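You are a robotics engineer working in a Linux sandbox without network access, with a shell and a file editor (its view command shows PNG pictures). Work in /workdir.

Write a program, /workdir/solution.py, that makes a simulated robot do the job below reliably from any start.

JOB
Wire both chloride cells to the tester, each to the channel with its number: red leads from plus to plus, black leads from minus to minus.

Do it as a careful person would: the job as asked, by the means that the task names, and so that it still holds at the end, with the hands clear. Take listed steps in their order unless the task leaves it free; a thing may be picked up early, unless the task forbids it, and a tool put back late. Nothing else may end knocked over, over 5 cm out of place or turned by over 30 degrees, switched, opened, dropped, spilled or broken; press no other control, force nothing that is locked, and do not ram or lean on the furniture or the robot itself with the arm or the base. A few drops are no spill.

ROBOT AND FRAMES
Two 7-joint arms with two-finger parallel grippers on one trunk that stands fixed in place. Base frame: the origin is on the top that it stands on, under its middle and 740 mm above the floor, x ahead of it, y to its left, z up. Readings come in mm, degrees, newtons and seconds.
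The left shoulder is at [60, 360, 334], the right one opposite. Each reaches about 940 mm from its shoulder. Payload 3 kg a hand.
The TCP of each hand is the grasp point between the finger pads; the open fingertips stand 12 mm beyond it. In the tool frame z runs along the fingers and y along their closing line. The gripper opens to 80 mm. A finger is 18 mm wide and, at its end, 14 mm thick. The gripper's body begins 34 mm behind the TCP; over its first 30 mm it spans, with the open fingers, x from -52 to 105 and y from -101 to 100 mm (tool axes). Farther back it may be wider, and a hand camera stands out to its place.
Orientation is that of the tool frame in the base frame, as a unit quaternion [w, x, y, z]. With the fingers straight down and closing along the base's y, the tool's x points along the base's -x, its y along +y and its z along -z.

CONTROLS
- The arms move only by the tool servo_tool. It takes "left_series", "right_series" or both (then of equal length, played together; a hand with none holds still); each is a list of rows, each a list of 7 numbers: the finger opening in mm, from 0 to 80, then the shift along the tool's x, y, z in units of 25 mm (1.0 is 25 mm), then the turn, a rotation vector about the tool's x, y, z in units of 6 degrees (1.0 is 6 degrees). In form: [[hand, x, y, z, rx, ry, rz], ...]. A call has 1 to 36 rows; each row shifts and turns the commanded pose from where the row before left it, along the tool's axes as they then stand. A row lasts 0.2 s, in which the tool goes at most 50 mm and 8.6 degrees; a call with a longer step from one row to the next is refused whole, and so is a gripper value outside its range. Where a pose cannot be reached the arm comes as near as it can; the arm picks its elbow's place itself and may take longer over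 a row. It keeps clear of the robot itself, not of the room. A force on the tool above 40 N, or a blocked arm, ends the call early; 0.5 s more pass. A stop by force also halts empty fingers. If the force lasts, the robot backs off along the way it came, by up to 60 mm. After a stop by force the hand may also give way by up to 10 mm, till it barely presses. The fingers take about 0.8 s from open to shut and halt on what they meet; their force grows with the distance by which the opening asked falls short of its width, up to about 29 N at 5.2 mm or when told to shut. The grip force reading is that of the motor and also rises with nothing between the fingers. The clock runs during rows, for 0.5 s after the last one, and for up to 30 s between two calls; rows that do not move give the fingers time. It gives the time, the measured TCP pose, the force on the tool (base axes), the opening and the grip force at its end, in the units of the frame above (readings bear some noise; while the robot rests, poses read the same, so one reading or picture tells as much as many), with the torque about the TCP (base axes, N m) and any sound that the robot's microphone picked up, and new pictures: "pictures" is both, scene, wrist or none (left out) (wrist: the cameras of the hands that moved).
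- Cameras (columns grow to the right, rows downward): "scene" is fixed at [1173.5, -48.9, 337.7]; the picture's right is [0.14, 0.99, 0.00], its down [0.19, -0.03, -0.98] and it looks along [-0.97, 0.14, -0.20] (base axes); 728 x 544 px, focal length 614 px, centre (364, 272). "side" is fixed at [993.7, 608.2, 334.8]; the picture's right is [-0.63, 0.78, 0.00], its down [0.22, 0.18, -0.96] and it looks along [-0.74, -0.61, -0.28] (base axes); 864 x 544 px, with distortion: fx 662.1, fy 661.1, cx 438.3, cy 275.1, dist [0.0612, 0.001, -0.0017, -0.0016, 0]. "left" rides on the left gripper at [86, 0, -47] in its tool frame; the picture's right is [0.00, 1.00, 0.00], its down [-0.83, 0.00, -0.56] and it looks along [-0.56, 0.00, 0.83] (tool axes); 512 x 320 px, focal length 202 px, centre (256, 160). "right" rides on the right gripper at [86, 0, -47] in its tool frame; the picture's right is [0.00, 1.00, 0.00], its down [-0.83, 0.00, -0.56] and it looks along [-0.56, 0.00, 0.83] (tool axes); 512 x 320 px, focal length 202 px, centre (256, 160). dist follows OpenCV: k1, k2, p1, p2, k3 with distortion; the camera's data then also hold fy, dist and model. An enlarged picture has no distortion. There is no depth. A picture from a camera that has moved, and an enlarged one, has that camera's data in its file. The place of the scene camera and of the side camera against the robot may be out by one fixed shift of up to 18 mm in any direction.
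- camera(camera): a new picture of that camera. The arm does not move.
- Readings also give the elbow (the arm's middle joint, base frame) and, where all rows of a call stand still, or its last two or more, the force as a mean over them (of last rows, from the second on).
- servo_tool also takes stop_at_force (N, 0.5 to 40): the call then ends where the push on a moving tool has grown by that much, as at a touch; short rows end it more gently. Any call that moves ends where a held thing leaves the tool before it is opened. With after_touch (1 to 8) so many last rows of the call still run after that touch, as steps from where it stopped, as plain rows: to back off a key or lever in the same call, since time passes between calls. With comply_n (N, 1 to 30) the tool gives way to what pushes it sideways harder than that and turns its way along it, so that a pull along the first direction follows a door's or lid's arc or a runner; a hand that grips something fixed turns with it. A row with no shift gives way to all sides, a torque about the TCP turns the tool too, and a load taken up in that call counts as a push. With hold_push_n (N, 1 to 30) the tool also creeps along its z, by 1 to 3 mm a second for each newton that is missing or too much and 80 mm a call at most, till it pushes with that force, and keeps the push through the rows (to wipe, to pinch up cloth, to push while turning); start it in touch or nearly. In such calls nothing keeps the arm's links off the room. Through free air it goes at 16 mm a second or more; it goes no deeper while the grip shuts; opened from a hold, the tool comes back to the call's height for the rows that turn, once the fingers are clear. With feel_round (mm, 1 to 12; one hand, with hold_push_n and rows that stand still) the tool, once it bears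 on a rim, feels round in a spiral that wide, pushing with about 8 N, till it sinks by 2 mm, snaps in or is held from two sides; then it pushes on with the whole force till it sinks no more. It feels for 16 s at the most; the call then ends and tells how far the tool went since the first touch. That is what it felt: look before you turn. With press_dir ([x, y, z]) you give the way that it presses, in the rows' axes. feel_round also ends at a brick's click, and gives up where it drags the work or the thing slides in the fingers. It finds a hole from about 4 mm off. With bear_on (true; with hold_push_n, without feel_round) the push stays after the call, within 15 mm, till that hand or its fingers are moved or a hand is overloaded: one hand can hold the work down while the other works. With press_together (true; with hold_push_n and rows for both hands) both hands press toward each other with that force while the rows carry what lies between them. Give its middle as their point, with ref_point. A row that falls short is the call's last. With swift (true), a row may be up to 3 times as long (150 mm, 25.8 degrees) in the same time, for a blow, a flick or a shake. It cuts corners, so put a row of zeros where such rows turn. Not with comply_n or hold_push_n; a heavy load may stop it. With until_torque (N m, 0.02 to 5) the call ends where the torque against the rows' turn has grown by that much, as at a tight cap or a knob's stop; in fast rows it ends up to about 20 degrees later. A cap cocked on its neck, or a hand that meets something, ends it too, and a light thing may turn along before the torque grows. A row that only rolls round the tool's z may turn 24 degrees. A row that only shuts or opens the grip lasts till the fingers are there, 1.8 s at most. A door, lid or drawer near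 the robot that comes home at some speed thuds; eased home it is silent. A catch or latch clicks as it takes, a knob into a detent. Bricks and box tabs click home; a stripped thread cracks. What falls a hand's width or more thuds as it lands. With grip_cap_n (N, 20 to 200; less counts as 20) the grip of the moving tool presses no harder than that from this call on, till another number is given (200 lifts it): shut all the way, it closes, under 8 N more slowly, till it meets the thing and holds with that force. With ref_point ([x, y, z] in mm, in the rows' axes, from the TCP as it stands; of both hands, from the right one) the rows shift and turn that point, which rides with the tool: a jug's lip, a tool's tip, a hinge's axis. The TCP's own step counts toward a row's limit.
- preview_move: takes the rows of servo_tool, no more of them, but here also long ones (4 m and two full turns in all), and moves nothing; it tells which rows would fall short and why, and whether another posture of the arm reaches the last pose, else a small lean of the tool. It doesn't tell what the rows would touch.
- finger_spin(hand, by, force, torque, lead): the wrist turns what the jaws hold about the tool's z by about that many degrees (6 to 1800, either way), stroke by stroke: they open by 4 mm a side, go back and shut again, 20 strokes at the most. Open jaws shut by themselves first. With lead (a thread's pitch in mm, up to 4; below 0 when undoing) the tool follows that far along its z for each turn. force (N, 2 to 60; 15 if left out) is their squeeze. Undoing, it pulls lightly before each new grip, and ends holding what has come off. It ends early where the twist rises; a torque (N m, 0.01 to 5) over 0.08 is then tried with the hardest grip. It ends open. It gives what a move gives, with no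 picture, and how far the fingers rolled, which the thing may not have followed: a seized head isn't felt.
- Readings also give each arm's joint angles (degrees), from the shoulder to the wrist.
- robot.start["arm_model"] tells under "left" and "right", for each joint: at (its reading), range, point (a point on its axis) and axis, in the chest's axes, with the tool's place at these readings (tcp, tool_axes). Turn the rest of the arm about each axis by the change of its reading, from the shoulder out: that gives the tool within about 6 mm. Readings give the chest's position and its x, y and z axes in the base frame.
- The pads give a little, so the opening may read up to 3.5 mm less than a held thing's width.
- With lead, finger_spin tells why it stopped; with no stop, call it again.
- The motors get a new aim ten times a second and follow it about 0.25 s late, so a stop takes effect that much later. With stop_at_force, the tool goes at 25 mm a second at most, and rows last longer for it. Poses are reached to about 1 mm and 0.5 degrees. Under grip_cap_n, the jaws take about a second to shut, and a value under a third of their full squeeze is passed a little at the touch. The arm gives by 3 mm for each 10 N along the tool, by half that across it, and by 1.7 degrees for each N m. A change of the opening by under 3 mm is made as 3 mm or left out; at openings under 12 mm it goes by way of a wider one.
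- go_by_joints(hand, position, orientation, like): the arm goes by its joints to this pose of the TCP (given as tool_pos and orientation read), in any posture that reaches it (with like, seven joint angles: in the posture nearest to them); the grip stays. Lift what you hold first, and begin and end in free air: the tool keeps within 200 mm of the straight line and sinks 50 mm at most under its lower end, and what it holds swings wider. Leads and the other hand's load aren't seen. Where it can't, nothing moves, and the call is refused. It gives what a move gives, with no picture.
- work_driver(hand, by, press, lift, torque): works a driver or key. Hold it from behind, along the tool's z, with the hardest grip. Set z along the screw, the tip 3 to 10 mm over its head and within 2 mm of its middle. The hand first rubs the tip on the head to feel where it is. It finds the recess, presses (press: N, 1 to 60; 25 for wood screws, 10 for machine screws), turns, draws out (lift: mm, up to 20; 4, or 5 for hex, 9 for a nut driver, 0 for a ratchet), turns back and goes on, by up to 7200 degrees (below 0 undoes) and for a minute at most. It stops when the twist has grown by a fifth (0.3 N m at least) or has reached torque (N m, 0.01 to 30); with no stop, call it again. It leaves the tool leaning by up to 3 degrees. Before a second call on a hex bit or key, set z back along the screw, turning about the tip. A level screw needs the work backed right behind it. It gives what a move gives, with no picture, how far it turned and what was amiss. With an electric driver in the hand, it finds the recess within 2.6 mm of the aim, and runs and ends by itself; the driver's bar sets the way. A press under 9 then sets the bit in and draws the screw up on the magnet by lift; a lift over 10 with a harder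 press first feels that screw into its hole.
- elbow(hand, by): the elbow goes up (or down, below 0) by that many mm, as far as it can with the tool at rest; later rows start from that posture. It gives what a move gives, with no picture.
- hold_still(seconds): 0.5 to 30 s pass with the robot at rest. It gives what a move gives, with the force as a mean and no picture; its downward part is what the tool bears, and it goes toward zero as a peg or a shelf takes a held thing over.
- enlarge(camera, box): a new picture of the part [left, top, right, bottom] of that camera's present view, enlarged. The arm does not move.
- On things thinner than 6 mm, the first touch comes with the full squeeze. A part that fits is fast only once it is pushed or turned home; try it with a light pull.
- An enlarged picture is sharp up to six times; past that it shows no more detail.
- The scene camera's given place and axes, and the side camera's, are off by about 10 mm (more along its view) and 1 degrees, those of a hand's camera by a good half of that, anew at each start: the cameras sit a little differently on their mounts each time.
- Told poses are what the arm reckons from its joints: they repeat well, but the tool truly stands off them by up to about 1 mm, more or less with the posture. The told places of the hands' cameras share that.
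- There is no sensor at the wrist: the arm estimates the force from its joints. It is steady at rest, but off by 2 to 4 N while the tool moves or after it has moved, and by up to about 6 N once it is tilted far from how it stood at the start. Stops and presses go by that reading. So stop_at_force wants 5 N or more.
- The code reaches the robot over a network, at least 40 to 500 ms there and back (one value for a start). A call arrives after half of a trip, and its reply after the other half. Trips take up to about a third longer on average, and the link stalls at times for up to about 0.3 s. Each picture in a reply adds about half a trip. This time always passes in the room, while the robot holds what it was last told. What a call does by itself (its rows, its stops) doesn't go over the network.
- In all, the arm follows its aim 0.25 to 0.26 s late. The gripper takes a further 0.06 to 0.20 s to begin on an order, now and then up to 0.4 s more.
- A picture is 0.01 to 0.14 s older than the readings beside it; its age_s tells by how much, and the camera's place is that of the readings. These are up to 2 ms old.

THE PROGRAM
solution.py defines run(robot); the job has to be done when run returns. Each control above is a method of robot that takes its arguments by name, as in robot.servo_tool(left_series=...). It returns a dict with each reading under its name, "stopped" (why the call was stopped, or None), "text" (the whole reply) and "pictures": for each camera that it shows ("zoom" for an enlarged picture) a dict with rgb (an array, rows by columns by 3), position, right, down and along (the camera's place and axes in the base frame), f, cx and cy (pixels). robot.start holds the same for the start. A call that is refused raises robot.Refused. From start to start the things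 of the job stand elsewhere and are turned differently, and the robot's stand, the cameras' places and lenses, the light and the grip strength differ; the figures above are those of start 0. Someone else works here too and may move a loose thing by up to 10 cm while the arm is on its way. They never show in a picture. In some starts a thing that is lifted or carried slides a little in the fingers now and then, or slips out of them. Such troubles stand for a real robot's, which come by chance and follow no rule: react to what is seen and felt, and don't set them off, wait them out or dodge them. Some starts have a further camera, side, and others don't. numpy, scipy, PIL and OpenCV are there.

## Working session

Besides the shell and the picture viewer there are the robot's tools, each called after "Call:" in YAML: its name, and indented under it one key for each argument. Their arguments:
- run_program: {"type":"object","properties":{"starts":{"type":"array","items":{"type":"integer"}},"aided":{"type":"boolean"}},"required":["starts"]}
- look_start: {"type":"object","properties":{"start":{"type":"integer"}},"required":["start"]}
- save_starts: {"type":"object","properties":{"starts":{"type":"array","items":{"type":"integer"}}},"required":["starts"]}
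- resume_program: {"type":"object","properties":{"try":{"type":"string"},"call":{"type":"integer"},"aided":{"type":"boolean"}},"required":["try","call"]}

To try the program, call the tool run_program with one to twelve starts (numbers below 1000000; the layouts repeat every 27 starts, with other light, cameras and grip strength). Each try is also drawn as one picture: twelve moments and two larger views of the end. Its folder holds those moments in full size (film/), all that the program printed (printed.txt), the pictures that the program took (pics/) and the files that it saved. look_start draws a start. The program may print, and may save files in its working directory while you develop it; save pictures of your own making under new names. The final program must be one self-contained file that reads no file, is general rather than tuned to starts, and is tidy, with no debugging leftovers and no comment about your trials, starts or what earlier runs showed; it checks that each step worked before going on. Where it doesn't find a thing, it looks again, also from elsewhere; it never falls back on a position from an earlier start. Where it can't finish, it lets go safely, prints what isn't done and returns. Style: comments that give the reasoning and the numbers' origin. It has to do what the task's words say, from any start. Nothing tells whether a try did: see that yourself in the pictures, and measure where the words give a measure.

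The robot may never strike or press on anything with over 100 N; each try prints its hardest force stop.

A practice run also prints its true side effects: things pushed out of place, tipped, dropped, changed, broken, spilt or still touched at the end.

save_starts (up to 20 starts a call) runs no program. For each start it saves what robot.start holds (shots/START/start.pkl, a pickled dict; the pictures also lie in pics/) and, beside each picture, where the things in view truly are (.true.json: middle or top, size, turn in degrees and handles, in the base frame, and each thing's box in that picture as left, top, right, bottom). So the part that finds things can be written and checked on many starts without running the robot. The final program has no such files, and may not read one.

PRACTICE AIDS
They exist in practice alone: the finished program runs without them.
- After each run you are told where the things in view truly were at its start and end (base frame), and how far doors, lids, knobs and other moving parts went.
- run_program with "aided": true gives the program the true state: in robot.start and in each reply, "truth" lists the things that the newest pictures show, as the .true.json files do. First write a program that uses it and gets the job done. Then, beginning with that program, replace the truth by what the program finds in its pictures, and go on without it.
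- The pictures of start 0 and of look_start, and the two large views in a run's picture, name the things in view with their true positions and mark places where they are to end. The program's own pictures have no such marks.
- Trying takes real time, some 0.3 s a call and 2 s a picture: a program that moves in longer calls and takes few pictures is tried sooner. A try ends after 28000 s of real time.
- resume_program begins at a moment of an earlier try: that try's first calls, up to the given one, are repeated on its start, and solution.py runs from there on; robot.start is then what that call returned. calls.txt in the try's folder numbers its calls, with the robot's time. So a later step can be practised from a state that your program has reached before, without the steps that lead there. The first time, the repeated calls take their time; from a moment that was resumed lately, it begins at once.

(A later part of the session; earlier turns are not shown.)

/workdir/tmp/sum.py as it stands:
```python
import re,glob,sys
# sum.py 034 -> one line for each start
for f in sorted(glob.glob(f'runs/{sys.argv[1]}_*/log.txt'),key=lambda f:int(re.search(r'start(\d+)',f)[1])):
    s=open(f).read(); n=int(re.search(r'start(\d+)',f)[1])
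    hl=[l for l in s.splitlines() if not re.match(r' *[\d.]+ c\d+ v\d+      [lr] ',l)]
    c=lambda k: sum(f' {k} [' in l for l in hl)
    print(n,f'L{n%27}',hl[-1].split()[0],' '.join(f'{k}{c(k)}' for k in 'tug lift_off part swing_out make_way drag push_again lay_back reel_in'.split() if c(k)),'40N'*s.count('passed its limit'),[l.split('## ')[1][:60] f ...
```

Call:
run_program:
  starts: [135,144,145,146,147,148,149,150,151,152,153,154]
  aided: true

```text
start 135: the program ran to its end; ended at 555 s after 311 calls; force stops 0; side effects: none; picture: runs/036_start135/film.png
truly, at the start (base frame, mm): black lead middle [509.0, -234.0, 3.0]; black plug middle [408.0, -304.0, 7.0], turned 94.0 degrees; black plug middle [399.0, -181.0, 7.0], turned 94.0 degrees; red lead middle [492.0, 121.0, 4.0]; red plug middle [425.0, 19.0, 7.0], turned 116.0 degrees; red plug middle [369.0, 129.0, 7.0], turned 117.0 degrees; black lead middle [551.0, 26.0, 3.0]; black plug middle [447.0, -40.0, 7.0], turned 92.0 degrees; black plug middle [443.0, 84.0, 7.0], turned 92.0 degrees; red lead middle [534.0, 419.0, 3.0]; red plug middle [477.0, 310.0, 7.0], turned 122.0 degrees; red plug middle [411.0, 415.0, 7.0], turned 122.0 degrees; chloride cell middle [242.0, 318.0, 72.0], turned 88.0 degrees; chloride cell middle [235.0, -205.0, 72.0], turned 92.0 degrees
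truly, at the end (base frame, mm): black lead middle [415.0, -152.0, 24.0]; black plug middle [314.0, -252.0, 45.0], turned 91.0 degrees; black plug middle [326.0, -49.0, 45.0], turned 90.0 degrees; red lead middle [417.0, -71.0, 22.0]; red plug middle [312.0, -157.0, 45.0], turned 91.0 degrees; red plug middle [326.0, 13.0, 45.0], turned 90.0 degrees; black lead middle [419.0, 179.0, 24.0]; black plug middle [326.0, 87.0, 45.0], turned 90.0 degrees; black plug middle [316.0, 267.0, 45.0], turned 88.0 degrees; red lead middle [416.0, 257.0, 25.0]; red plug middle [326.0, 149.0, 45.0], turned 90.0 degrees; red plug middle [319.0, 362.0, 45.0], turned 88.0 degrees; chloride cell middle [241.0, 317.0, 72.0], turned 88.0 degrees
Both cells are wired to their channels.

start 144: the program ran to its end; ended at 631 s after 315 calls; force stops 0; side effects: none; picture: runs/036_start144/film.png
truly, at the start (base frame, mm): black lead middle [594.0, -264.0, 1.0]; black plug middle [474.0, -283.0, 7.0], turned 69.0 degrees; black plug middle [518.0, -168.0, 7.0], turned 69.0 degrees; red lead middle [519.0, 53.0, 3.0]; red plug middle [406.0, 6.0, 7.0], turned 82.0 degrees; red plug middle [423.0, 129.0, 7.0], turned 82.0 degrees; black lead middle [545.0, 128.0, 4.0]; black plug middle [442.0, 60.0, 7.0], turned 95.0 degrees; black plug middle [436.0, 183.0, 7.0], turned 93.0 degrees; red lead middle [622.0, 332.0, -5.0]; red plug middle [541.0, 241.0, 7.0], turned 108.0 degrees; red plug middle [504.0, 358.0, 6.0], turned 108.0 degrees; chloride cell middle [263.0, 302.0, 72.0], turned 87.0 degrees; chloride cell middle [223.0, -217.0, 72.0], turned 103.0 degrees
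truly, at the end (base frame, mm): black lead middle [412.0, -159.0, 25.0]; black plug middle [312.0, -263.0, 45.0], turned 92.0 degrees; black plug middle [326.0, -49.0, 45.0], turned 90.0 degrees; red lead middle [415.0, -78.0, 22.0]; red plug middle [309.0, -168.0, 45.0], turned 92.0 degrees; red plug middle [326.0, 13.0, 45.0], turned 90.0 degrees; black lead middle [429.0, 160.0, 22.0]; black plug middle [326.0, 87.0, 45.0], turned 90.0 degrees; black plug middle [336.0, 250.0, 45.0], turned 86.0 degrees; red lead middle [430.0, 244.0, 27.0]; red plug middle [326.0, 149.0, 45.0], turned 90.0 degrees; red plug middle [341.0, 345.0, 45.0], turned 86.0 degrees; chloride cell middle [263.0, 302.0, 72.0], turned 87.0 degrees
Both cells are wired to their channels.

start 145: the program ran to its end; ended at 659 s after 318 calls; force stops 0; side effects: none; picture: runs/036_start145/film.png
truly, at the start (base frame, mm): black lead middle [541.0, -295.0, 3.0]; black plug middle [486.0, -404.0, 7.0], turned 123.0 degrees; black plug middle [419.0, -300.0, 7.0], turned 123.0 degrees; red lead middle [516.0, -134.0, 3.0]; red plug middle [437.0, -227.0, 7.0], turned 109.0 degrees; red plug middle [396.0, -110.0, 7.0], turned 109.0 degrees; black lead middle [525.0, 54.0, 3.0]; black plug middle [440.0, -34.0, 7.0], turned 106.0 degrees; black plug middle [406.0, 85.0, 7.0], turned 106.0 degrees; red lead middle [620.0, 179.0, -3.0]; red plug middle [506.0, 138.0, 6.0], turned 80.0 degrees; red plug middle [527.0, 258.0, 7.0], turned 80.0 degrees; chloride cell middle [268.0, -300.0, 72.0], turned 84.0 degrees
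truly, at the end (base frame, mm): black lead middle [427.0, -253.0, 27.0]; black plug middle [338.0, -355.0, 45.0], turned 84.0 degrees; black plug middle [326.0, -149.0, 45.0], turned 90.0 degrees; red lead middle [434.0, -172.0, 22.0]; red plug middle [349.0, -261.0, 45.0], turned 84.0 degrees; red plug middle [326.0, -87.0, 45.0], turned 90.0 degrees; black lead middle [416.0, 83.0, 23.0]; black plug middle [326.0, -13.0, 45.0], turned 90.0 degrees; black plug middle [312.0, 174.0, 45.0], turned 88.0 degrees; red lead middle [414.0, 162.0, 29.0]; red plug middle [326.0, 49.0, 45.0], turned 90.0 degrees; red plug middle [316.0, 269.0, 45.0], turned 87.0 degrees; chloride cell middle [268.0, -300.0, 72.0], turned 84.0 degrees; chloride cell middle [238.0, 225.0, 72.0], turned 88.0 degrees
Both cells are wired to their channels.

start 146: the program ran to its end; ended at 738 s after 410 calls; force stops 0; side effects: none; picture: runs/036_start146/film.png
truly, at the start (base frame, mm): black lead middle [446.0, -546.0, 3.0]; black plug middle [323.0, -545.0, 7.0], turned 59.0 degrees; black plug middle [386.0, -439.0, 7.0], turned 59.0 degrees; red lead middle [480.0, -233.0, 3.0]; red plug middle [381.0, -304.0, 7.0], turned 96.0 degrees; red plug middle [369.0, -181.0, 7.0], turned 96.0 degrees; black lead middle [556.0, -171.0, 4.0]; black plug middle [446.0, -227.0, 6.0], turned 88.0 degrees; black plug middle [454.0, -104.0, 7.0], turned 87.0 degrees; red lead middle [450.0, 141.0, 3.0]; red plug middle [369.0, 49.0, 7.0], turned 108.0 degrees; red plug middle [330.0, 166.0, 7.0], turned 108.0 degrees; chloride cell middle [254.0, -420.0, 72.0], turned 98.0 degrees
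truly, at the end (base frame, mm): black lead middle [426.0, -351.0, 25.0]; black plug middle [336.0, -456.0, 45.0], turned 98.0 degrees; black plug middle [326.0, -249.0, 45.0], turned 90.0 degrees; red lead middle [423.0, -269.0, 23.0]; red plug middle [323.0, -362.0, 45.0], turned 98.0 degrees; red plug middle [326.0, -187.0, 45.0], turned 90.0 degrees; black lead middle [394.0, -4.0, 29.0]; black plug middle [326.0, -113.0, 45.0], turned 90.0 degrees; black plug middle [276.0, 89.0, 45.0], turned 99.0 degrees; red lead middle [376.0, 81.0, 26.0]; red plug middle [326.0, -51.0, 45.0], turned 90.0 degrees; red plug middle [261.0, 183.0, 45.0], turned 99.0 degrees; chloride cell middle [254.0, -420.0, 72.0], turned 98.0 degrees
connect: the pin does not find the hole
connect: the pin does not find the hole
Both cells are wired to their channels.

start 147: the program ran to its end; ended at 504 s after 293 calls; force stops 0; side effects: none; picture: runs/036_start147/film.png
truly, at the start (base frame, mm): black lead middle [520.0, -284.0, 3.0]; black plug middle [399.0, -307.0, 7.0], turned 71.0 degrees; black plug middle [440.0, -190.0, 7.0], turned 71.0 degrees; red lead middle [478.0, -63.0, 3.0]; red plug middle [380.0, -138.0, 7.0], turned 97.0 degrees; red plug middle [365.0, -15.0, 7.0], turned 97.0 degrees; black lead middle [489.0, 118.0, 3.0]; black plug middle [371.0, 85.0, 7.0], turned 75.0 degrees; black plug middle [403.0, 205.0, 7.0], turned 75.0 degrees; red lead middle [537.0, 377.0, 3.0]; red plug middle [452.0, 288.0, 7.0], turned 106.0 degrees; red plug middle [418.0, 408.0, 7.0], turned 106.0 degrees; chloride cell middle [264.0, 326.0, 72.0], turned 92.0 degrees
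truly, at the end (base frame, mm): black lead middle [398.0, -167.0, 27.0]; black plug middle [289.0, -263.0, 45.0], turned 77.0 degrees; black plug middle [326.0, -49.0, 45.0], turned 90.0 degrees; red lead middle [413.0, -87.0, 23.0]; red plug middle [310.0, -171.0, 45.0], turned 77.0 degrees; red plug middle [326.0, 13.0, 45.0], turned 90.0 degrees; black lead middle [429.0, 184.0, 22.0]; black plug middle [326.0, 87.0, 45.0], turned 90.0 degrees; black plug middle [342.0, 282.0, 45.0], turned 92.0 degrees; red lead middle [423.0, 262.0, 29.0]; red plug middle [326.0, 149.0, 45.0], turned 90.0 degrees; red plug middle [338.0, 377.0, 45.0], turned 92.0 degrees; chloride cell middle [264.0, 326.0, 72.0], turned 92.0 degrees
Both cells are wired to their channels.

start 148: the program ran to its end; ended at 648 s after 357 calls; force stops 0; side effects: none; picture: runs/036_start148/film.png
truly, at the start (base frame, mm): black lead middle [510.0, -340.0, 3.0]; black plug middle [407.0, -407.0, 7.0], turned 92.0 degrees; black plug middle [402.0, -283.0, 7.0], turned 92.0 degrees; red lead middle [515.0, -178.0, 3.0]; red plug middle [416.0, -249.0, 7.0], turned 95.0 degrees; red plug middle [404.0, -126.0, 7.0], turned 95.0 degrees; black lead middle [489.0, -9.0, 3.0]; black plug middle [374.0, -50.0, 7.0], turned 79.0 degrees; black plug middle [397.0, 71.0, 7.0], turned 79.0 degrees; red lead middle [478.0, 270.0, 3.0]; red plug middle [426.0, 159.0, 7.0], turned 125.0 degrees; red plug middle [356.0, 261.0, 7.0], turned 125.0 degrees; chloride cell middle [254.0, -305.0, 72.0], turned 89.0 degrees; chloride cell middle [215.0, 236.0, 72.0], turned 61.0 degrees
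truly, at the end (base frame, mm): black lead middle [423.0, -253.0, 27.0]; black plug middle [329.0, -354.0, 45.0], turned 89.0 degrees; black plug middle [326.0, -149.0, 45.0], turned 90.0 degrees; red lead middle [427.0, -172.0, 23.0]; red plug middle [331.0, -259.0, 45.0], turned 89.0 degrees; red plug middle [326.0, -87.0, 45.0], turned 90.0 degrees; black lead middle [401.0, 98.0, 27.0]; black plug middle [326.0, -13.0, 45.0], turned 90.0 degrees; black plug middle [288.0, 201.0, 45.0], turned 78.0 degrees; red lead middle [404.0, 170.0, 25.0]; red plug middle [326.0, 49.0, 45.0], turned 90.0 degrees; red plug middle [308.0, 294.0, 45.0], turned 78.0 degrees; chloride cell middle [254.0, -305.0, 72.0], turned 89.0 degrees; chloride cell middle [223.0, 263.0, 72.0], turned 78.0 degrees
connect: the pin does not find the hole
Both cells are wired to their channels.

start 149: the program ran to its end; ended at 551 s after 294 calls; force stops 0; side effects: none; picture: runs/036_start149/film.png
truly, at the start (base frame, mm): black lead middle [430.0, -350.0, 3.0]; black plug middle [308.0, -359.0, 7.0], turned 64.0 degrees; black plug middle [362.0, -248.0, 7.0], turned 64.0 degrees; red lead middle [515.0, -66.0, 3.0]; red plug middle [425.0, -150.0, 7.0], turned 103.0 degrees; red plug middle [398.0, -30.0, 7.0], turned 103.0 degrees; black lead middle [544.0, 95.0, 3.0]; black plug middle [430.0, 48.0, 7.0], turned 82.0 degrees; black plug middle [447.0, 170.0, 7.0], turned 82.0 degrees; red lead middle [511.0, 289.0, 3.0]; red plug middle [388.0, 299.0, 7.0], turned 55.0 degrees; red plug middle [459.0, 401.0, 7.0], turned 55.0 degrees; chloride cell middle [248.0, 335.0, 72.0], turned 84.0 degrees
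truly, at the end (base frame, mm): black lead middle [398.0, -169.0, 27.0]; black plug middle [290.0, -265.0, 45.0], turned 81.0 degrees; black plug middle [326.0, -49.0, 45.0], turned 90.0 degrees; red lead middle [411.0, -87.0, 23.0]; red plug middle [305.0, -171.0, 45.0], turned 81.0 degrees; red plug middle [326.0, 13.0, 45.0], turned 90.0 degrees; black lead middle [419.0, 177.0, 24.0]; black plug middle [326.0, 87.0, 45.0], turned 90.0 degrees; black plug middle [319.0, 280.0, 45.0], turned 84.0 degrees; red lead middle [417.0, 258.0, 22.0]; red plug middle [326.0, 149.0, 45.0], turned 90.0 degrees; red plug middle [329.0, 375.0, 45.0], turned 84.0 degrees; chloride cell middle [248.0, 335.0, 72.0], turned 84.0 degrees
Both cells are wired to their channels.

start 150: the program ran to its end; ended at 551 s after 312 calls; force stops 0; side effects: none; picture: runs/036_start150/film.png
truly, at the start (base frame, mm): black lead middle [529.0, -171.0, 3.0]; black plug middle [406.0, -173.0, 7.0], turned 60.0 degrees; black plug middle [467.0, -65.0, 7.0], turned 60.0 degrees; red lead middle [475.0, 59.0, 3.0]; red plug middle [371.0, -7.0, 7.0], turned 92.0 degrees; red plug middle [366.0, 117.0, 7.0], turned 92.0 degrees; black lead middle [506.0, 263.0, 3.0]; black plug middle [419.0, 176.0, 7.0], turned 104.0 degrees; black plug middle [388.0, 296.0, 7.0], turned 104.0 degrees; red lead middle [595.0, 393.0, 1.0]; red plug middle [482.0, 345.0, 6.0], turned 83.0 degrees; red plug middle [497.0, 467.0, 7.0], turned 83.0 degrees; chloride cell middle [267.0, 427.0, 72.0], turned 83.0 degrees
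truly, at the end (base frame, mm): black lead middle [382.0, -77.0, 27.0]; black plug middle [270.0, -191.0, 45.0], turned 91.0 degrees; black plug middle [326.0, 51.0, 45.0], turned 90.0 degrees; red lead middle [389.0, 1.0, 25.0]; red plug middle [269.0, -96.0, 45.0], turned 90.0 degrees; red plug middle [326.0, 113.0, 45.0], turned 90.0 degrees; black lead middle [429.0, 274.0, 24.0]; black plug middle [326.0, 187.0, 45.0], turned 90.0 degrees; black plug middle [337.0, 371.0, 45.0], turned 83.0 degrees; red lead middle [430.0, 352.0, 24.0]; red plug middle [326.0, 249.0, 45.0], turned 90.0 degrees; red plug middle [348.0, 465.0, 45.0], turned 83.0 degrees; chloride cell middle [267.0, 427.0, 72.0], turned 83.0 degrees
connect: the left hand fell short of its goal
Both cells are wired to their channels.

start 151: the program ran to its end; ended at 618 s after 305 calls; force stops 0; side effects: none; picture: runs/036_start151/film.png
truly, at the start (base frame, mm): black lead middle [544.0, 43.0, 3.0]; black plug middle [483.0, -64.0, 7.0], turned 120.0 degrees; black plug middle [421.0, 43.0, 7.0], turned 120.0 degrees; red lead middle [470.0, 52.0, 4.0]; red plug middle [364.0, -9.0, 7.0], turned 90.0 degrees; red plug middle [364.0, 114.0, 7.0], turned 90.0 degrees; black lead middle [554.0, 210.0, 3.0]; black plug middle [453.0, 140.0, 7.0], turned 94.0 degrees; black plug middle [444.0, 264.0, 7.0], turned 94.0 degrees; red lead middle [473.0, 466.0, 3.0]; red plug middle [386.0, 380.0, 7.0], turned 105.0 degrees; red plug middle [355.0, 499.0, 7.0], turned 105.0 degrees; chloride cell middle [236.0, 414.0, 72.0], turned 94.0 degrees; chloride cell middle [211.0, -116.0, 72.0], turned 109.0 degrees
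truly, at the end (base frame, mm): black lead middle [411.0, -56.0, 23.0]; black plug middle [310.0, -161.0, 45.0], turned 91.0 degrees; black plug middle [326.0, 51.0, 45.0], turned 90.0 degrees; red lead middle [416.0, 22.0, 26.0]; red plug middle [309.0, -66.0, 45.0], turned 91.0 degrees; red plug middle [326.0, 113.0, 45.0], turned 90.0 degrees; black lead middle [418.0, 283.0, 25.0]; black plug middle [326.0, 187.0, 45.0], turned 90.0 degrees; black plug middle [316.0, 372.0, 45.0], turned 95.0 degrees; red lead middle [408.0, 364.0, 25.0]; red plug middle [326.0, 249.0, 45.0], turned 90.0 degrees; red plug middle [308.0, 467.0, 45.0], turned 94.0 degrees; chloride cell middle [236.0, 414.0, 72.0], turned 94.0 degrees
Both cells are wired to their channels.

start 152: the program ran to its end; ended at 568 s after 307 calls; force stops 0; side effects: none; picture: runs/036_start152/film.png
truly, at the start (base frame, mm): black lead middle [545.0, -392.0, 3.0]; black plug middle [452.0, -472.0, 7.0], turned 100.0 degrees; black plug middle [430.0, -350.0, 7.0], turned 100.0 degrees; red lead middle [546.0, -194.0, 3.0]; red plug middle [458.0, -280.0, 7.0], turned 104.0 degrees; red plug middle [428.0, -160.0, 7.0], turned 104.0 degrees; black lead middle [520.0, -32.0, 3.0]; black plug middle [419.0, -102.0, 7.0], turned 94.0 degrees; black plug middle [410.0, 22.0, 7.0], turned 94.0 degrees; red lead middle [497.0, 113.0, 3.0]; red plug middle [375.0, 111.0, 7.0], turned 61.0 degrees; red plug middle [435.0, 219.0, 7.0], turned 61.0 degrees; chloride cell middle [257.0, -409.0, 72.0], turned 97.0 degrees; chloride cell middle [159.0, 82.0, 72.0], turned 62.0 degrees
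truly, at the end (base frame, mm): black lead middle [428.0, -341.0, 24.0]; black plug middle [338.0, -447.0, 45.0], turned 97.0 degrees; black plug middle [326.0, -249.0, 45.0], turned 90.0 degrees; red lead middle [426.0, -265.0, 23.0]; red plug middle [327.0, -352.0, 45.0], turned 97.0 degrees; red plug middle [326.0, -187.0, 45.0], turned 90.0 degrees; black lead middle [373.0, -18.0, 22.0]; black plug middle [326.0, -113.0, 45.0], turned 90.0 degrees; black plug middle [233.0, 47.0, 45.0], turned 80.0 degrees; red lead middle [380.0, 54.0, 22.0]; red plug middle [326.0, -51.0, 45.0], turned 90.0 degrees; red plug middle [249.0, 140.0, 45.0], turned 80.0 degrees; chloride cell middle [257.0, -409.0, 72.0], turned 97.0 degrees
Both cells are wired to their channels.

start 153: the program ran to its end; ended at 582 s after 298 calls; force stops 0; side effects: none; picture: runs/036_start153/film.png
truly, at the start (base frame, mm): black lead middle [506.0, -367.0, 3.0]; black plug middle [408.0, -441.0, 7.0], turned 97.0 degrees; black plug middle [394.0, -318.0, 7.0], turned 97.0 degrees; red lead middle [538.0, -122.0, 3.0]; red plug middle [441.0, -198.0, 7.0], turned 98.0 degrees; red plug middle [424.0, -75.0, 7.0], turned 98.0 degrees; black lead middle [538.0, 10.0, 3.0]; black plug middle [424.0, -34.0, 7.0], turned 80.0 degrees; black plug middle [445.0, 88.0, 7.0], turned 80.0 degrees; red lead middle [466.0, 276.0, 3.0]; red plug middle [356.0, 221.0, 7.0], turned 86.0 degrees; red plug middle [364.0, 345.0, 7.0], turned 86.0 degrees; chloride cell middle [258.0, -321.0, 72.0], turned 103.0 degrees
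truly, at the end (base frame, mm): black lead middle [431.0, -245.0, 25.0]; black plug middle [345.0, -356.0, 45.0], turned 101.0 degrees; black plug middle [326.0, -149.0, 45.0], turned 90.0 degrees; red lead middle [425.0, -167.0, 23.0]; red plug middle [327.0, -262.0, 45.0], turned 100.0 degrees; red plug middle [326.0, -87.0, 45.0], turned 90.0 degrees; black lead middle [416.0, 85.0, 22.0]; black plug middle [326.0, -13.0, 45.0], turned 90.0 degrees; black plug middle [315.0, 167.0, 45.0], turned 99.0 degrees; red lead middle [405.0, 165.0, 27.0]; red plug middle [326.0, 49.0, 45.0], turned 90.0 degrees; red plug middle [300.0, 261.0, 45.0], turned 99.0 degrees; chloride cell middle [261.0, -323.0, 72.0], turned 100.0 degrees
Both cells are wired to their channels.

start 154: the program ran to its end; ended at 796 s after 385 calls; force stops 0; side effects: none; picture: runs/036_start154/film.png
truly, at the start (base frame, mm): black lead middle [521.0, -427.0, 3.0]; black plug middle [417.0, -492.0, 7.0], turned 91.0 degrees; black plug middle [414.0, -368.0, 7.0], turned 91.0 degrees; red lead middle [560.0, -176.0, 3.0]; red plug middle [437.0, -179.0, 7.0], turned 61.0 degrees; red plug middle [497.0, -71.0, 7.0], turned 61.0 degrees; black lead middle [479.0, 11.0, 3.0]; black plug middle [409.0, -89.0, 7.0], turned 114.0 degrees; black plug middle [358.0, 24.0, 7.0], turned 114.0 degrees; red lead middle [429.0, 190.0, 3.0]; red plug middle [316.0, 143.0, 7.0], turned 82.0 degrees; red plug middle [333.0, 266.0, 7.0], turned 82.0 degrees; chloride cell middle [254.0, -403.0, 72.0], turned 93.0 degrees
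truly, at the end (base frame, mm): black lead middle [425.0, -344.0, 23.0]; black plug middle [332.0, -447.0, 45.0], turned 93.0 degrees; black plug middle [326.0, -249.0, 45.0], turned 90.0 degrees; red lead middle [427.0, -266.0, 25.0]; red plug middle [327.0, -352.0, 45.0], turned 93.0 degrees; red plug middle [326.0, -187.0, 45.0], turned 90.0 degrees; black lead middle [403.0, -11.0, 23.0]; black plug middle [326.0, -113.0, 45.0], turned 90.0 degrees; black plug middle [290.0, 65.0, 45.0], turned 101.0 degrees; red lead middle [390.0, 69.0, 29.0]; red plug middle [326.0, -51.0, 45.0], turned 90.0 degrees; red plug middle [272.0, 158.0, 45.0], turned 101.0 degrees; chloride cell middle [254.0, -403.0, 72.0], turned 93.0 degrees
connect: the pin does not find the hole
Both cells are wired to their channels.
```

```bash
cd /workdir && python tmp/sum.py 036; for s in 146 148 154 150; do echo == $s; grep -n -B0 '## connect' runs/036_start$s/log.txt; done; cat tmp/lg.sh tmp/ll.sh
```

```text
135 L0 555.2 tug1 make_way1 drag1  []
144 L9 630.8 tug1 drag1  []
145 L10 658.6 tug1 drag1  []
146 L11 737.6 tug1 drag1 lay_back2  ['connect: the pin does not find the hole', 'connect: the pin does not find the hole']
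147 L12 503.5   []
148 L13 647.6 tug1 swing_out1 make_way2 drag1 lay_back1  ['connect: the pin does not find the hole']
149 L14 550.6 tug1  []
150 L15 551.2 tug1 drag1  ['connect: the left hand fell short of its goal']
151 L16 618.0 tug1 make_way1 drag1  []
152 L17 568.0 drag2  []
153 L18 581.7 drag1  []
154 L19 796.0 tug2 drag1 lay_back1  ['connect: the pin does not find the hole']
== 146
229: 318.6 c176 v44 ## connect: the pin does not find the hole
--
296: 413.4 c231 v49 ## connect: the pin does not find the hole
== 148
250: 336.0 c184 v46 ## connect: the pin does not find the hole
== 154
105: 182.4 c95 v25 ## connect: the pin does not find the hole
== 150
250: 336.9 c180 v49 ## connect: the left hand fell short of its goal
#!/bin/bash
# high-level log of a run: lg.sh run [from] [to]
grep -E -v '^ *[0-9.]+ c[0-9]+ v[0-9]+      [lr] ' runs/$1/log.txt | awk -v a=${2:-0} -v b=${3:-99999} '$1>=a && $1<=b' | grep -v -E 'plug_grip|fit_held|loose_ends|follow_housing|(in_the_way|tangle|confirm|find_hole|pinch|relocate) .*-> None|inspect .*-> -?[01]\.|push_home.*True' | cut -c1-${4:-170}
#!/bin/bash
awk -v a=${2:-0} -v b=${3:-99999} '$1>=a && $1<=b' runs/$1/log.txt | sed -e 's/stopped in row \([0-9]*\) ([a-z]* hand): the force on the tool/STOP\1/' -e 's/changed by as much.*//' -e 's/(the readings.*//' | cut -c1-${4:-170}
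```

```bash
cd /workdir && tmp/ll.sh 036_start146 245 320 190 | head -70; echo; tmp/ll.sh 036_start150 318 340 200
```

```text
 245.8 c135 v40      r move<travel<map_bench 8 [ 562.6 -140.9  240.8] y-0.1 l36.4 w79.7 F [-2.2 -0.4 -1.9]  
 245.8 c136 v41 loose_ends [, Wire(channel 2 minus), [Plug(b [415.6 -57.9] -6 s0.98)]]
 245.8 c136 v41 find_lead [Wire(channel 2 minus)] -> [, [Plug(b [415.6 -57.9] -6 s0.98)]]
 245.8 c136 v41 tangle [, Plug(b [415.6 -57.9] -6 s0.98)] -> None
 245.8 c136 v41 choose [, Wire(channel 2 minus), [Plug(b [415.6 -57.9] -6 s0.98)], None] -> Plug(b [415.6 -57.9] -6 s0.98)
 245.8 c136 v41 in_the_way [, Wire(channel 2 minus), Plug(b [415.6 -57.9] -6 s0.98), [Plug(b [415.6 -57.9] -6 s0.98)]] -> None
 249.2 c137 v41      r move<travel<hover_look 8 [440.5 -60.2  90.1] y-6.0 l40.1 w79.7 F [-2.3 -0.7 -2.4]  
 249.2 c138 v42 hover_look [, Plug(b [415.6 -57.9] -6 s0.98)] -> [Plug(b [418.8 -57.8] -3 s1.00), True]
 249.2 c138 v42 tangle [, Plug(b [418.8 -57.8] -3 s1.00)] -> None
 249.2 c138 v42 plug_grip [, Plug(b [418.8 -57.8] -3 s1.00)] -> Pose([443.6 -58.9  15. ] y-3 l40)
 251.7 c139 v42      r move<travel<pinch 4 [444.4 -58.5  26.8] y-3.0 l40.1 w23.7 F [-1.1  1.1 -0.9]  
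 254.3 c140 v42      r nudge<pinch 12 [443.5 -58.8  15.4] y-2.9 l40.0 w23.7 F [-0.5 -0.3  1.3] STOP10 
 255.7 c141 v42      r grip<pinch 3 [443.5 -58.8  15.4] y-2.9 l40.0 w11.2 F [-0.4 -0.2  0.7]  
 255.7 c141 v42 pinch [Pose([443.6 -58.9  15. ] y-3 l40), [10.4, 13.6]] -> None
 266.6 c142 v42      r move<travel<line_up 14 [347.4 106.8  74.1] y11.1 l40.0 w11.2 F [-0.8 -0.3 -1.9]  
 266.6 c143 v43 follow_housing [H[256.3 138.   11.1]] -> None
 269.0 c144 v43      r move<line_up 4 [317.8  98.5  54.4] y10.5 l40.0 w11.2 F [-1.1 -1.  -2.3]  
 269.0 c145 v44 fit_held [view, Plug(b [293.6  93.8] 10 s1.00)] -> [292.2  92.4  45.5]
 269.0 c145 v44 line_up [cell 2 minus, [13.2 -0.2 22.7]] -> [14.4 -1.4 23.7]
 270.3 c146 v44      r settle<find_hole 2 [313.5  99.7  54.1] y10.5 l40.0 w11.2 F [-0.5 -0.3 -2.3]  
 271.3 c147 v44      r settle<find_hole 2 [314.6  98.5  53.8] y10.5 l40.0 w11.2 F [-1.1  0.1 -2.2]  
 272.4 c148 v44      r settle<find_hole 2 [314.6  99.4  53.8] y10.5 l40.0 w11.2 F [-1.3 -0.4 -2.3]  
 274.3 c149 v44      r nudge<find_hole 9 [309.1  98.2  53.9] y10.2 l39.7 w11.2 F [-0.3  0.7 -0.3] STOP6 
 275.4 c150 v44      r move<find_hole 2 [314.6  99.8  53.7] y10.8 l40.2 w11.2 F [-2.1  0.  -0.9]  
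 276.4 c151 v44      r settle<find_hole 2 [314.4  97.   53.1] y10.2 l40.0 w11.2 F [-1.8  0.8 -0.9]  
 278.2 c152 v44      r nudge<find_hole 8 [309.8  95.9  52.9] y9.9 l39.8 w11.2 F [-0.4 -1.1 -1.3] STOP6 
 279.3 c153 v44      r move<find_hole 2 [314.6  97.8  52.7] y10.5 l40.3 w11.2 F [-2.4 -0.7 -2.4]  
 280.3 c154 v44      r settle<find_hole 2 [313.3 101.2  55.1] y10.7 l39.9 w11.2 F [-1.6 -1.1 -2.4]  
 281.4 c155 v44      r settle<find_hole 2 [314.6 100.9  54.9] y10.1 l39.9 w11.2 F [-1.5 -0.4 -1.8]  
 282.4 c156 v44      r settle<find_hole 2 [313.7 101.   54.9] y10.6 l39.9 w11.2 F [-0.5 -0.4 -1.1]  
 284.2 c157 v44      r nudge<find_hole 8 [309.1  99.4  55. ] y10.6 l39.9 w11.2 F [ 0.8  0.3 -1.7] STOP6 
 285.3 c158 v44      r move<find_hole 2 [313.8 101.1  55. ] y10.1 l40.0 w11.2 F [-1.5  0.4 -2.3]  
 286.3 c159 v44      r settle<find_hole 2 [313.7 100.9  53. ] y10.6 l40.0 w11.2 F [-0.5  0.6 -1.4]  
 288.1 c160 v44      r nudge<find_hole 8 [308.8 100.1  53.3] y10.6 l40.0 w11.2 F [-0.7 -0.1 -1.8] STOP6 
 289.2 c161 v44      r move<find_hole 2 [314.  100.6  51.7] y10.2 l40.0 w11.2 F [-1.3 -1.1 -1.4]  
 290.2 c162 v44      r settle<find_hole 2 [314.8  97.3  55.5] y10.6 l39.9 w11.2 F [-0.9  0.3 -1.3]  
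 291.3 c163 v44      r settle<find_hole 2 [314.8  97.3  55.4] y10.6 l39.9 w11.2 F [-0.9  0.2 -1.3]  
 293.1 c164 v44      r nudge<find_hole 9 [309.4  96.8  54.6] y10.6 l39.9 w11.2 F [ 0.1 -0.3 -2.2] STOP6 
 294.1 c165 v44      r move<find_hole 2 [314.4  97.4  54.8] y10.2 l40.0 w11.2 F [-2.2 -0.2 -2.5]  
 295.2 c166 v44      r settle<find_hole 2 [314.   99.6  52.2] y10.2 l40.0 w11.2 F [-1.7 -1.  -1.1]  
 297.0 c167 v44      r nudge<find_hole 8 [309.3  98.5  52.1] y9.9 l39.7 w11.2 F [ 0.2 -0.6 -1.4] STOP6 
 298.0 c168 v44      r move<find_hole 2 [314.   98.9  51.4] y11.1 l40.7 w11.2 F [-0.9 -0.1 -0.9]  
 299.1 c169 v44      r settle<find_hole 2 [314.1  99.5  56.3] y10.4 l39.7 w11.2 F [-0.2  0.  -1.5]  
 300.9 c170 v44      r nudge<find_hole 8 [309.3  98.3  55.7] y10.2 l39.4 w11.2 F [ 1.6  0.7 -0.7] STOP6 
 301.9 c171 v44      r move<find_hole 2 [314.1  99.4  56.1] y10.3 l40.3 w11.2 F [-0.4  0.5 -0.9]  
 301.9 c171 v44 find_hole [cell 2 minus, [14.4 -1.4 23.7]] !! the pin does not find the hole
 304.0 c172 v44      r nudge<lay_back 7 [337.9 103.9  56. ] y10.2 l40.3 w11.2 F [-3.  -0.2 -2. ]  
 304.0 c172 v44 free_place [, Wire(channel 2 minus), [375.2 109.   45. ], Grip(Pose([337.9 103.9  56. ] y10 l40) b24 y0 p0)] -> Pose([504.9  53.   15. ] y0 l40)
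 313.5 c173 v44      r move<travel<set_down 13 [490.2  53.6  32.7] y0.4 l40.3 w11.2 F [-0.1 -0.8 -0.3]  
 315.7 c174 v44      r nudge<set_down<lay_back 8 [505.1  52.6  17.8] y0.4 l40.3 w11.2 F [-1.3 -0.9 -0.3]  
 317.2 c175 v44      r grip<let_go<set_down 3 [505.2  52.5  17.8] y0.4 l40.2 w24.0 F [-0.8 -1.2 -1.2]  
 318.6 c176 v44      r move<let_go<set_down 4 [531.3  52.1  48.3] y0.4 l40.2 w24.0 F [-2.   0.8 -1.9]  
 318.6 c176 v44 lay_back [, Wire(channel 2 minus), cell 2 minus] -> None
 318.6 c176 v44 ## connect: the pin does not find the hole

 324.4 c175 v49      l move<travel<drag 10 [233.5 -25.2 157.6] y27.1 l35.0 w62.2 F [ 0.9 -0.4 -0.2]  
 326.5 c176 v49      l nudge<drag 7 [215.6 -34.4 129.1] y27.1 l35.0 w62.2 F [ 0.2 -0.7  0.2]  
 328.1 c177 v49      l grip<drag 3 [215.4 -33.9 129. ] y27.0 l35.0 w45.0 F [-1.5  3.2 -0.1]  
 332.7 c178 v49      l move<drag 20 [252.8 -96.8 131.7] y0.3 l35.3 w45.0 F [14.  13.   4.7]  
 335.5 c179 v49      l grip<drag 3 [256.  -96.5 128.9] y0.4 l35.7 w62.0 F [-0.8  1.1 -0.4]  
 336.9 c180 v49      l move<drag 4 [270.4 -99.4 166.2] y-0.4 l34.9 w62.0 F [-0.9  1.  -1.7]  
 336.9 c180 v49 drag [H[237.9 -76.4  26.8], H[ 244.9 -145.9   -0.2]] !! the left hand fell short of its goal
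 336.9 c180 v49 ## connect: the left hand fell short of its goal
 338.9 c181 v49      l move<travel<face_view 6 [ 389.8 -143.1  141.8] y0.5 l58.2 w62.0 F [-0.6  1.9 -1.6]  
 338.9 c182 v50 relocate [H[ 254.  -144.3    0.3]] -> None
```

```bash
cd /workdir && tmp/lg.sh 036_start146 0 740 200 | head -70; grep -n -E 'follow_housing|line_up \[|fit_held' runs/036_start146/log.txt | cut -c1-160 | sed -n 1,40p; ls runs/036_start146 | grep -E 'v04[3-9]|v05[0-5]'; cat dev/load.py; cat tmp/view.py
```

```text
  19.0 c12 v5 calibrate [[view, view, view, view], H[ 314.5 -155.     0. ]] -> [[-0.7  0.   2.  -0.2  0.4  0.2], H[ 315.7 -151.2   -0.1]]
  23.8 c16 v7 find_cell [-1] -> [H[ 318.8 -411.9    8. ], view]
  37.1 c25 v11 calibrate [[view, view, view, view], H[ 315.7 -151.2   -0.1]] -> [[-2.3  2.2 -3.9 -0.3  0.6  0.1], H[ 314.3 -149.1    0.5]]
  41.5 c29 v13 find_cell [1] -> [H[252.3 120.9   3.6], view]
  41.5 c29 v13 survey [] -> None
  82.3 c53 v21 drag [H[252.3 121.1   3.7], H[251.5 139.9   9.7]] -> None
  84.8 c55 v22 find_lead [Wire(channel 2 plus)] -> [, [Plug(r [314.2 161.9] 18 s1.00), Plug(r [356.2  45.9] 18 s1.00)]]
  84.8 c55 v22 choose [, Wire(channel 2 plus), [Plug(r [314.2 161.9] 18 s1.00), Plug(r [356.2  45.9] 18 s1.00)], None] -> Plug(r [314.2 161.9] 18 s1.00)
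  90.3 c57 v23 hover_look [, Plug(r [314.2 161.9] 18 s1.00)] -> [Plug(r [316.7 164.7] 19 s1.00), True]
 104.2 c64 v25 line_up [cell 2 plus, [13.2 -0.6 22. ]] -> [13.5  1.7 22.3]
 137.1 c83 v28 find_lead [Wire(channel 2 plus)] -> [, [Plug(r [357.5  41. ] 30 s1.00)]]
 137.1 c83 v28 choose [, Wire(channel 2 plus), [Plug(r [357.5  41. ] 30 s1.00)], None] -> Plug(r [357.5  41. ] 30 s1.00)
 140.3 c85 v29 hover_look [, Plug(r [357.5  41. ] 30 s1.00)] -> [Plug(r [357.3  43.1] 30 s1.00), True]
 157.1 c92 v31 line_up [channel 2 plus, [13.9  0.1 22.6]] -> [14.3  1.3 22.9]
 193.0 c111 v35 find_lead [Wire(channel 2 minus)] -> [, [Plug(b [ 435.5 -229.5] 0 s0.99), Plug(b [ 445.5 -107.5] 0 s0.97)]]
 193.0 c111 v35 tangle [, Plug(b [ 435.5 -229.5] 0 s0.99)] -> X(black on top at [ 540.2 -235.8])
 193.0 c111 v35 tangle [, Plug(b [ 435.5 -229.5] 0 s0.99)] -> X(black on top at [ 540.2 -235.8])
 193.0 c111 v35 tangle [, Plug(b [ 435.5 -229.5] 0 s0.99)] -> X(black on top at [ 540.2 -235.8])
 193.0 c111 v35 choose [, Wire(channel 2 minus), [Plug(b [ 435.5 -229.5] 0 s0.99), Plug(b [ 445.5 -107.5] 0 s0.97)], None] -> Plug(b [ 435.5 -229.5] 0 s0.99)
 198.9 c113 v36 hover_look [, Plug(b [ 435.5 -229.5] 0 s0.99)] -> [Plug(b [ 435.7 -227.4] -2 s1.00), True]
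 198.9 c113 v36 tangle [, Plug(b [ 435.7 -227.4] -2 s1.00)] -> X(black on top at [ 540.  -235.3])
 216.8 c120 v38 line_up [channel 2 minus, [13.6 -0.8 23. ]] -> [13.3 -1.1 22.7]
 245.8 c136 v41 find_lead [Wire(channel 2 minus)] -> [, [Plug(b [415.6 -57.9] -6 s0.98)]]
 245.8 c136 v41 choose [, Wire(channel 2 minus), [Plug(b [415.6 -57.9] -6 s0.98)], None] -> Plug(b [415.6 -57.9] -6 s0.98)
 249.2 c138 v42 hover_look [, Plug(b [415.6 -57.9] -6 s0.98)] -> [Plug(b [418.8 -57.8] -3 s1.00), True]
 269.0 c145 v44 line_up [cell 2 minus, [13.2 -0.2 22.7]] -> [14.4 -1.4 23.7]
 301.9 c171 v44 find_hole [cell 2 minus, [14.4 -1.4 23.7]] !! the pin does not find the hole
 304.0 c172 v44 free_place [, Wire(channel 2 minus), [375.2 109.   45. ], Grip(Pose([337.9 103.9  56. ] y10 l40) b24 y0 p0)] -> Pose([504.9  53.   15. ] y0 l40)
 318.6 c176 v44 lay_back [, Wire(channel 2 minus), cell 2 minus] -> None
 318.6 c176 v44 ## connect: the pin does not find the hole
 323.9 c180 v46 find_lead [Wire(channel 2 minus)] -> [, [Plug(b [486.5  67.6] -48 s1.00)]]
 323.9 c180 v46 choose [, Wire(channel 2 minus), [Plug(b [486.5  67.6] -48 s1.00)], None] -> Plug(b [486.5  67.6] -48 s1.00)
 327.3 c182 v47 hover_look [, Plug(b [486.5  67.6] -48 s1.00)] -> [Plug(b [484.9  68.8] -46 s1.00), True]
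 346.2 c189 v49 line_up [cell 2 minus, [13.2 -0.2 23. ]] -> [14.7 -1.2 24.3]
 395.8 c226 v49 find_hole [cell 2 minus, [14.7 -1.2 24.3]] !! the pin does not find the hole
 397.8 c227 v49 free_place [, Wire(channel 2 minus), [375. 109.  45.], Grip(Pose([339.3 104.   55.9] y10 l40) b24 y0 p0)] -> Pose([490.8 -17.   15. ] y0 l40)
 413.4 c231 v49 lay_back [, Wire(channel 2 minus), cell 2 minus] -> None
 413.4 c231 v49 ## connect: the pin does not find the hole
 418.5 c235 v51 find_lead [Wire(channel 2 minus)] -> [, [Plug(b [450.8  -1.4] -24 s0.98)]]
 418.5 c235 v51 choose [, Wire(channel 2 minus), [Plug(b [450.8  -1.4] -24 s0.98)], None] -> Plug(b [450.8  -1.4] -24 s0.98)
 421.6 c237 v52 hover_look [, Plug(b [450.8  -1.4] -24 s0.98)] -> [Plug(b [451.9  -1.3] -23 s1.00), True]
 441.5 c244 v54 line_up [cell 2 minus, [13.  -0.7 22.9]] -> [13.5 -0.6 23.4]
 471.9 c263 v58 find_lead [Wire(cell 1 plus)] -> [, [Plug(r [ 369.6 -307.1] 6 s1.00), Plug(r [ 355.6 -183.1] 6 s1.00)]]
 471.9 c263 v58 choose [, Wire(cell 1 plus), [Plug(r [ 369.6 -307.1] 6 s1.00), Plug(r [ 355.6 -183.1] 6 s1.00)], None] -> Plug(r [ 355.6 -183.1] 6 s1.00)
 478.1 c265 v59 hover_look [, Plug(r [ 355.6 -183.1] 6 s1.00)] -> [Plug(r [ 359.6 -183.1] 6 s1.00), True]
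 492.1 c272 v61 line_up [channel 1 plus, [13.5 -0.8 23.2]] -> [13.7 -1.2 23.3]
 520.9 c288 v64 find_lead [Wire(cell 1 plus)] -> [, [Plug(r [ 369.6 -309.1] 6 s1.00)]]
 520.9 c288 v64 choose [, Wire(cell 1 plus), [Plug(r [ 369.6 -309.1] 6 s1.00)], None] -> Plug(r [ 369.6 -309.1] 6 s1.00)
 524.4 c290 v65 hover_look [, Plug(r [ 369.6 -309.1] 6 s1.00)] -> [Plug(r [ 369.6 -309.1] 6 s1.00), True]
 538.5 c297 v67 line_up [cell 1 plus, [13.6 -0.3 23. ]] -> [13.1 -1.3 22.6]
 564.5 c314 v71 find_lead [Wire(cell 1 minus)] -> [, [Plug(b [ 313.5 -540. ] -30 s1.00), Plug(b [ 377.5 -436. ] -30 s0.99)]]
 564.5 c314 v71 choose [, Wire(cell 1 minus), [Plug(b [ 313.5 -540. ] -30 s1.00), Plug(b [ 377.5 -436. ] -30 s0.99)], None] -> Plug(b [ 313.5 -540. ] -30 s1.00)
 569.5 c316 v72 hover_look [, Plug(b [ 313.5 -540. ] -30 s1.00)] -> [Plug(b [ 313.3 -541.5] -31 s1.00), True]
 587.0 c323 v74 line_up [cell 1 minus, [13.5  0.6 22.9]] -> [14.2 -0.9 23.4]
 629.3 c349 v81 find_lead [Wire(cell 1 minus)] -> [, [Plug(b [ 381.4 -435.5] 42 s0.95)]]
 629.3 c349 v81 choose [, Wire(cell 1 minus), [Plug(b [ 381.4 -435.5] 42 s0.95)], None] -> Plug(b [ 381.4 -435.5] 42 s0.95)
 636.0 c352 v82 hover_look [, Plug(b [ 381.4 -435.5] 42 s0.95)] -> [Plug(b [ 379.6 -434.6] 41 s1.00), True]
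 636.0 c352 v82 tug_grip [, Wire(cell 1 minus), Plug(b [ 379.6 -434.6] 41 s1.00)] -> Grip(Pose([ 399.8 -416.9   15. ] y41 l40) b26 y0 p26)
 636.0 c352 v82 free_place [, Wire(cell 1 minus), [ 420.  -250.1], Grip(Pose([ 399.8 -416.9   15. ] y41 l40) b26 y0 p26), ] -> Pose([ 548.8 -320.1   15. ] y0 l40)
 660.5 c360 v82 tug [, Wire(cell 1 minus), Plug(b [ 379.6 -434.6] 41 s1.00)] -> None
 662.6 c362 v83 find_lead [Wire(cell 1 minus)] -> [, [Plug(b [ 526.5 -302.4] -48 s0.99)]]
 662.6 c362 v83 choose [, Wire(cell 1 minus), [Plug(b [ 526.5 -302.4] -48 s0.99)], None] -> Plug(b [ 526.5 -302.4] -48 s0.99)
 665.9 c364 v84 hover_look [, Plug(b [ 526.5 -302.4] -48 s0.99)] -> [Plug(b [ 525.6 -302.2] -44 s1.00), True]
 684.7 c371 v86 line_up [channel 1 minus, [13.2 -0.8 22.8]] -> [13.8 -1.1 23.3]
 732.0 c409 v104 put_back [H[ 318.7 -411.7    8.2]] -> None
 732.0 c409 v104 put_back [H[257.4 133.    9.2]] -> None
 732.0 c409 v104 work [] -> []
 737.6 c410 v104 ## Both cells are wired to their channels.
67: 101.8 c62 v24 follow_housing [H[256.7 137.8  11.1]] -> None
69: 104.2 c64 v25 fit_held [view, Plug(r [273.7 189.8] 11 s1.00)] -> [272.9 192.   45.1]
70: 104.2 c64 v25 line_up [cell 2 plus, [13.2 -0.6 22. ]] -> [13.5  1.7 22.3]
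88: 134.0 c80 v26 follow_housing [H[256.7 138.   11. ]] -> None
106: 154.6 c90 v30 follow_housing [H[ 314.3 -149.1    0.5]] -> None
108: 157.1 c92 v31 fit_held [view, Plug(r [339.2 -48.9] 1 s1.00)] -> [338.7 -47.7  45. ]
109: 157.1 c92 v31 line_up [channel 2 plus, [13.9  0.1 22.6]] -> [14.3  1.3 22.9]
124: 183.3 c105 v32 follow_housing [H[ 314.3 -148.8    0.5]] -> None
155: 214.4 c118 v37 follow_housing [H[ 314.3 -148.8    0.5]] -> None
157: 216.8 c120 v38 fit_held [view, Plug(b [ 340.8 -114. ] -0 s1.00)] -> [ 341.2 -114.2   45.6]
158: 216.8 c120 v38 line_up [channel 2 minus, [13.6 -0.8 23. ]] -> [13.3 -1.1 22.7]
173: 243.1 c133 v39 follow_housing [H[ 315.2 -150.9   -0. ]] -> None
191: 266.6 c143 v43 follow_housing [H[256.3 138.   11.1]] -> None
193: 269.0 c145 v44 fit_held [view, Plug(b [293.6  93.8] 10 s1.00)] -> [292.2  92.4  45.5]
194: 269.0 c145 v44 line_up [cell 2 minus, [13.2 -0.2 22.7]] -> [14.4 -1.4 23.7]
247: 343.8 c187 v48 follow_housing [H[258.4 135.6  10.4]] -> None
249: 346.2 c189 v49 fit_held [view, Plug(b [292.2  94.1] 10 s1.00)] -> [290.5  92.7  45.5]
250: 346.2 c189 v49 line_up [cell 2 minus, [13.2 -0.2 23. ]] -> [14.7 -1.2 24.3]
314: 439.1 c242 v53 follow_housing [H[258.1 134.4   9.8]] -> None
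316: 441.5 c244 v54 fit_held [view, Plug(b [291.7  92.3] 10 s1.00)] -> [290.9  92.3  45.3]
317: 441.5 c244 v54 line_up [cell 2 minus, [13.  -0.7 22.9]] -> [13.5 -0.6 23.4]
333: 465.3 c258 v55 follow_housing [H[257.8 134.8   9.8]] -> None
363: 489.6 c270 v60 follow_housing [H[ 315.2 -151.1   -0. ]] -> None
365: 492.1 c272 v61 fit_held [view, Plug(r [ 341.3 -187.9] 0 s1.00)] -> [ 341.1 -188.3   45.2]
366: 492.1 c272 v61 line_up [channel 1 plus, [13.5 -0.8 23.2]] -> [13.7 -1.2 23.3]
381: 518.1 c285 v62 follow_housing [H[ 315.  -151.    -0.1]] -> None
399: 536.0 c295 v66 follow_housing [H[ 318.6 -412.     8.1]] -> None
401: 538.5 c297 v67 fit_held [view, Plug(r [ 337.5 -361. ] 8 s1.00)] -> [ 338.2 -362.    45.9]
402: 538.5 c297 v67 line_up [cell 1 plus, [13.6 -0.3 23. ]] -> [13.1 -1.3 22.6]
416: 560.1 c309 v68 follow_housing [H[ 318.7 -411.9    8.1]] -> None
446: 584.5 c321 v73 follow_housing [H[ 318.4 -412.     8.1]] -> None
448: 587.0 c323 v74 fit_held [view, Plug(b [ 349.7 -455.4] 8 s1.00)] -> [ 349. -457.   46.]
449: 587.0 c323 v74 line_up [cell 1 minus, [13.5  0.6 22.9]] -> [14.2 -0.9 23.4]
465: 610.6 c337 v75 follow_housing [H[ 318.2 -411.6    8. ]] -> None
514: 682.2 c369 v85 follow_housing [H[ 315.1 -151.1   -0.1]] -> None
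516: 684.7 c371 v86 fit_held [view, Plug(b [ 341.1 -250. ] 0 s1.00)] -> [ 340.2 -250.3   44.7]
517: 684.7 c371 v86 line_up [channel 1 minus, [13.2 -0.8 22.8]] -> [13.8 -1.1 23.3]
532: 711.8 c384 v87 follow_housing [H[ 315.3 -151.1   -0.1]] -> None
536: 714.5 c387 v89 follow_housing [H[ 318.7 -411.9    8. ]] -> None
540: 717.0 c390 v91 follow_housing [H[ 315.4 -151.    -0.1]] -> None
v043_follow_housing.pkl
v044_line_up.pkl
v045_face_view.pkl
v046_map_bench.pkl
v047_hover_look.pkl
v048_follow_housing.pkl
v049_line_up.pkl
v050_face_view.pkl
v051_map_bench.pkl
v052_hover_look.pkl
v053_follow_housing.pkl
v054_line_up.pkl
v055_follow_housing.pkl
import glob,json,pickle,sys,os,time
for _f in sorted(glob.glob('/workdir/src/*.py')): exec(compile(open(_f).read(),_f,'exec'))
np.set_printoptions(suppress=True,linewidth=200,precision=2)
def L(f):
    if f.endswith('.pkl'): return pickle.load(open(f,'rb'))
    p={k:(np.array(v) if isinstance(v,list) else v) for k,v in json.load(open(f[:-4]+'.json')).items()}; p['rgb']=cv2.imread(f)[:,:,::-1]; return p
Z6=np.zeros(6)
import pickle,cv2,numpy as np,sys
out=sys.argv[1]; cols=int(sys.argv[2]); ims=[]
for f in sys.argv[3:]:
    if f.endswith('.pkl'): im=pickle.load(open(f,'rb'))['rgb'][:,:,::-1].copy()
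    else: im=cv2.imread(f)
    cv2.putText(im,f.split('/')[-1],(5,15),0,0.5,(0,255,255),1)
    ims.append(im)
H=max(i.shape[0] for i in ims); W=max(i.shape[1] for i in ims)
ims=[cv2.copyMakeBorder(i,0,H-i.shape[0],0,W-i.shape[1],0) for i in ims]
while len(ims)%cols: ims.append(ims[0]*0)
cv2.imwrite(out,np.vstack([np.hstack(ims[i:i+cols]) for i in range(0,len(ims),cols)]))
```

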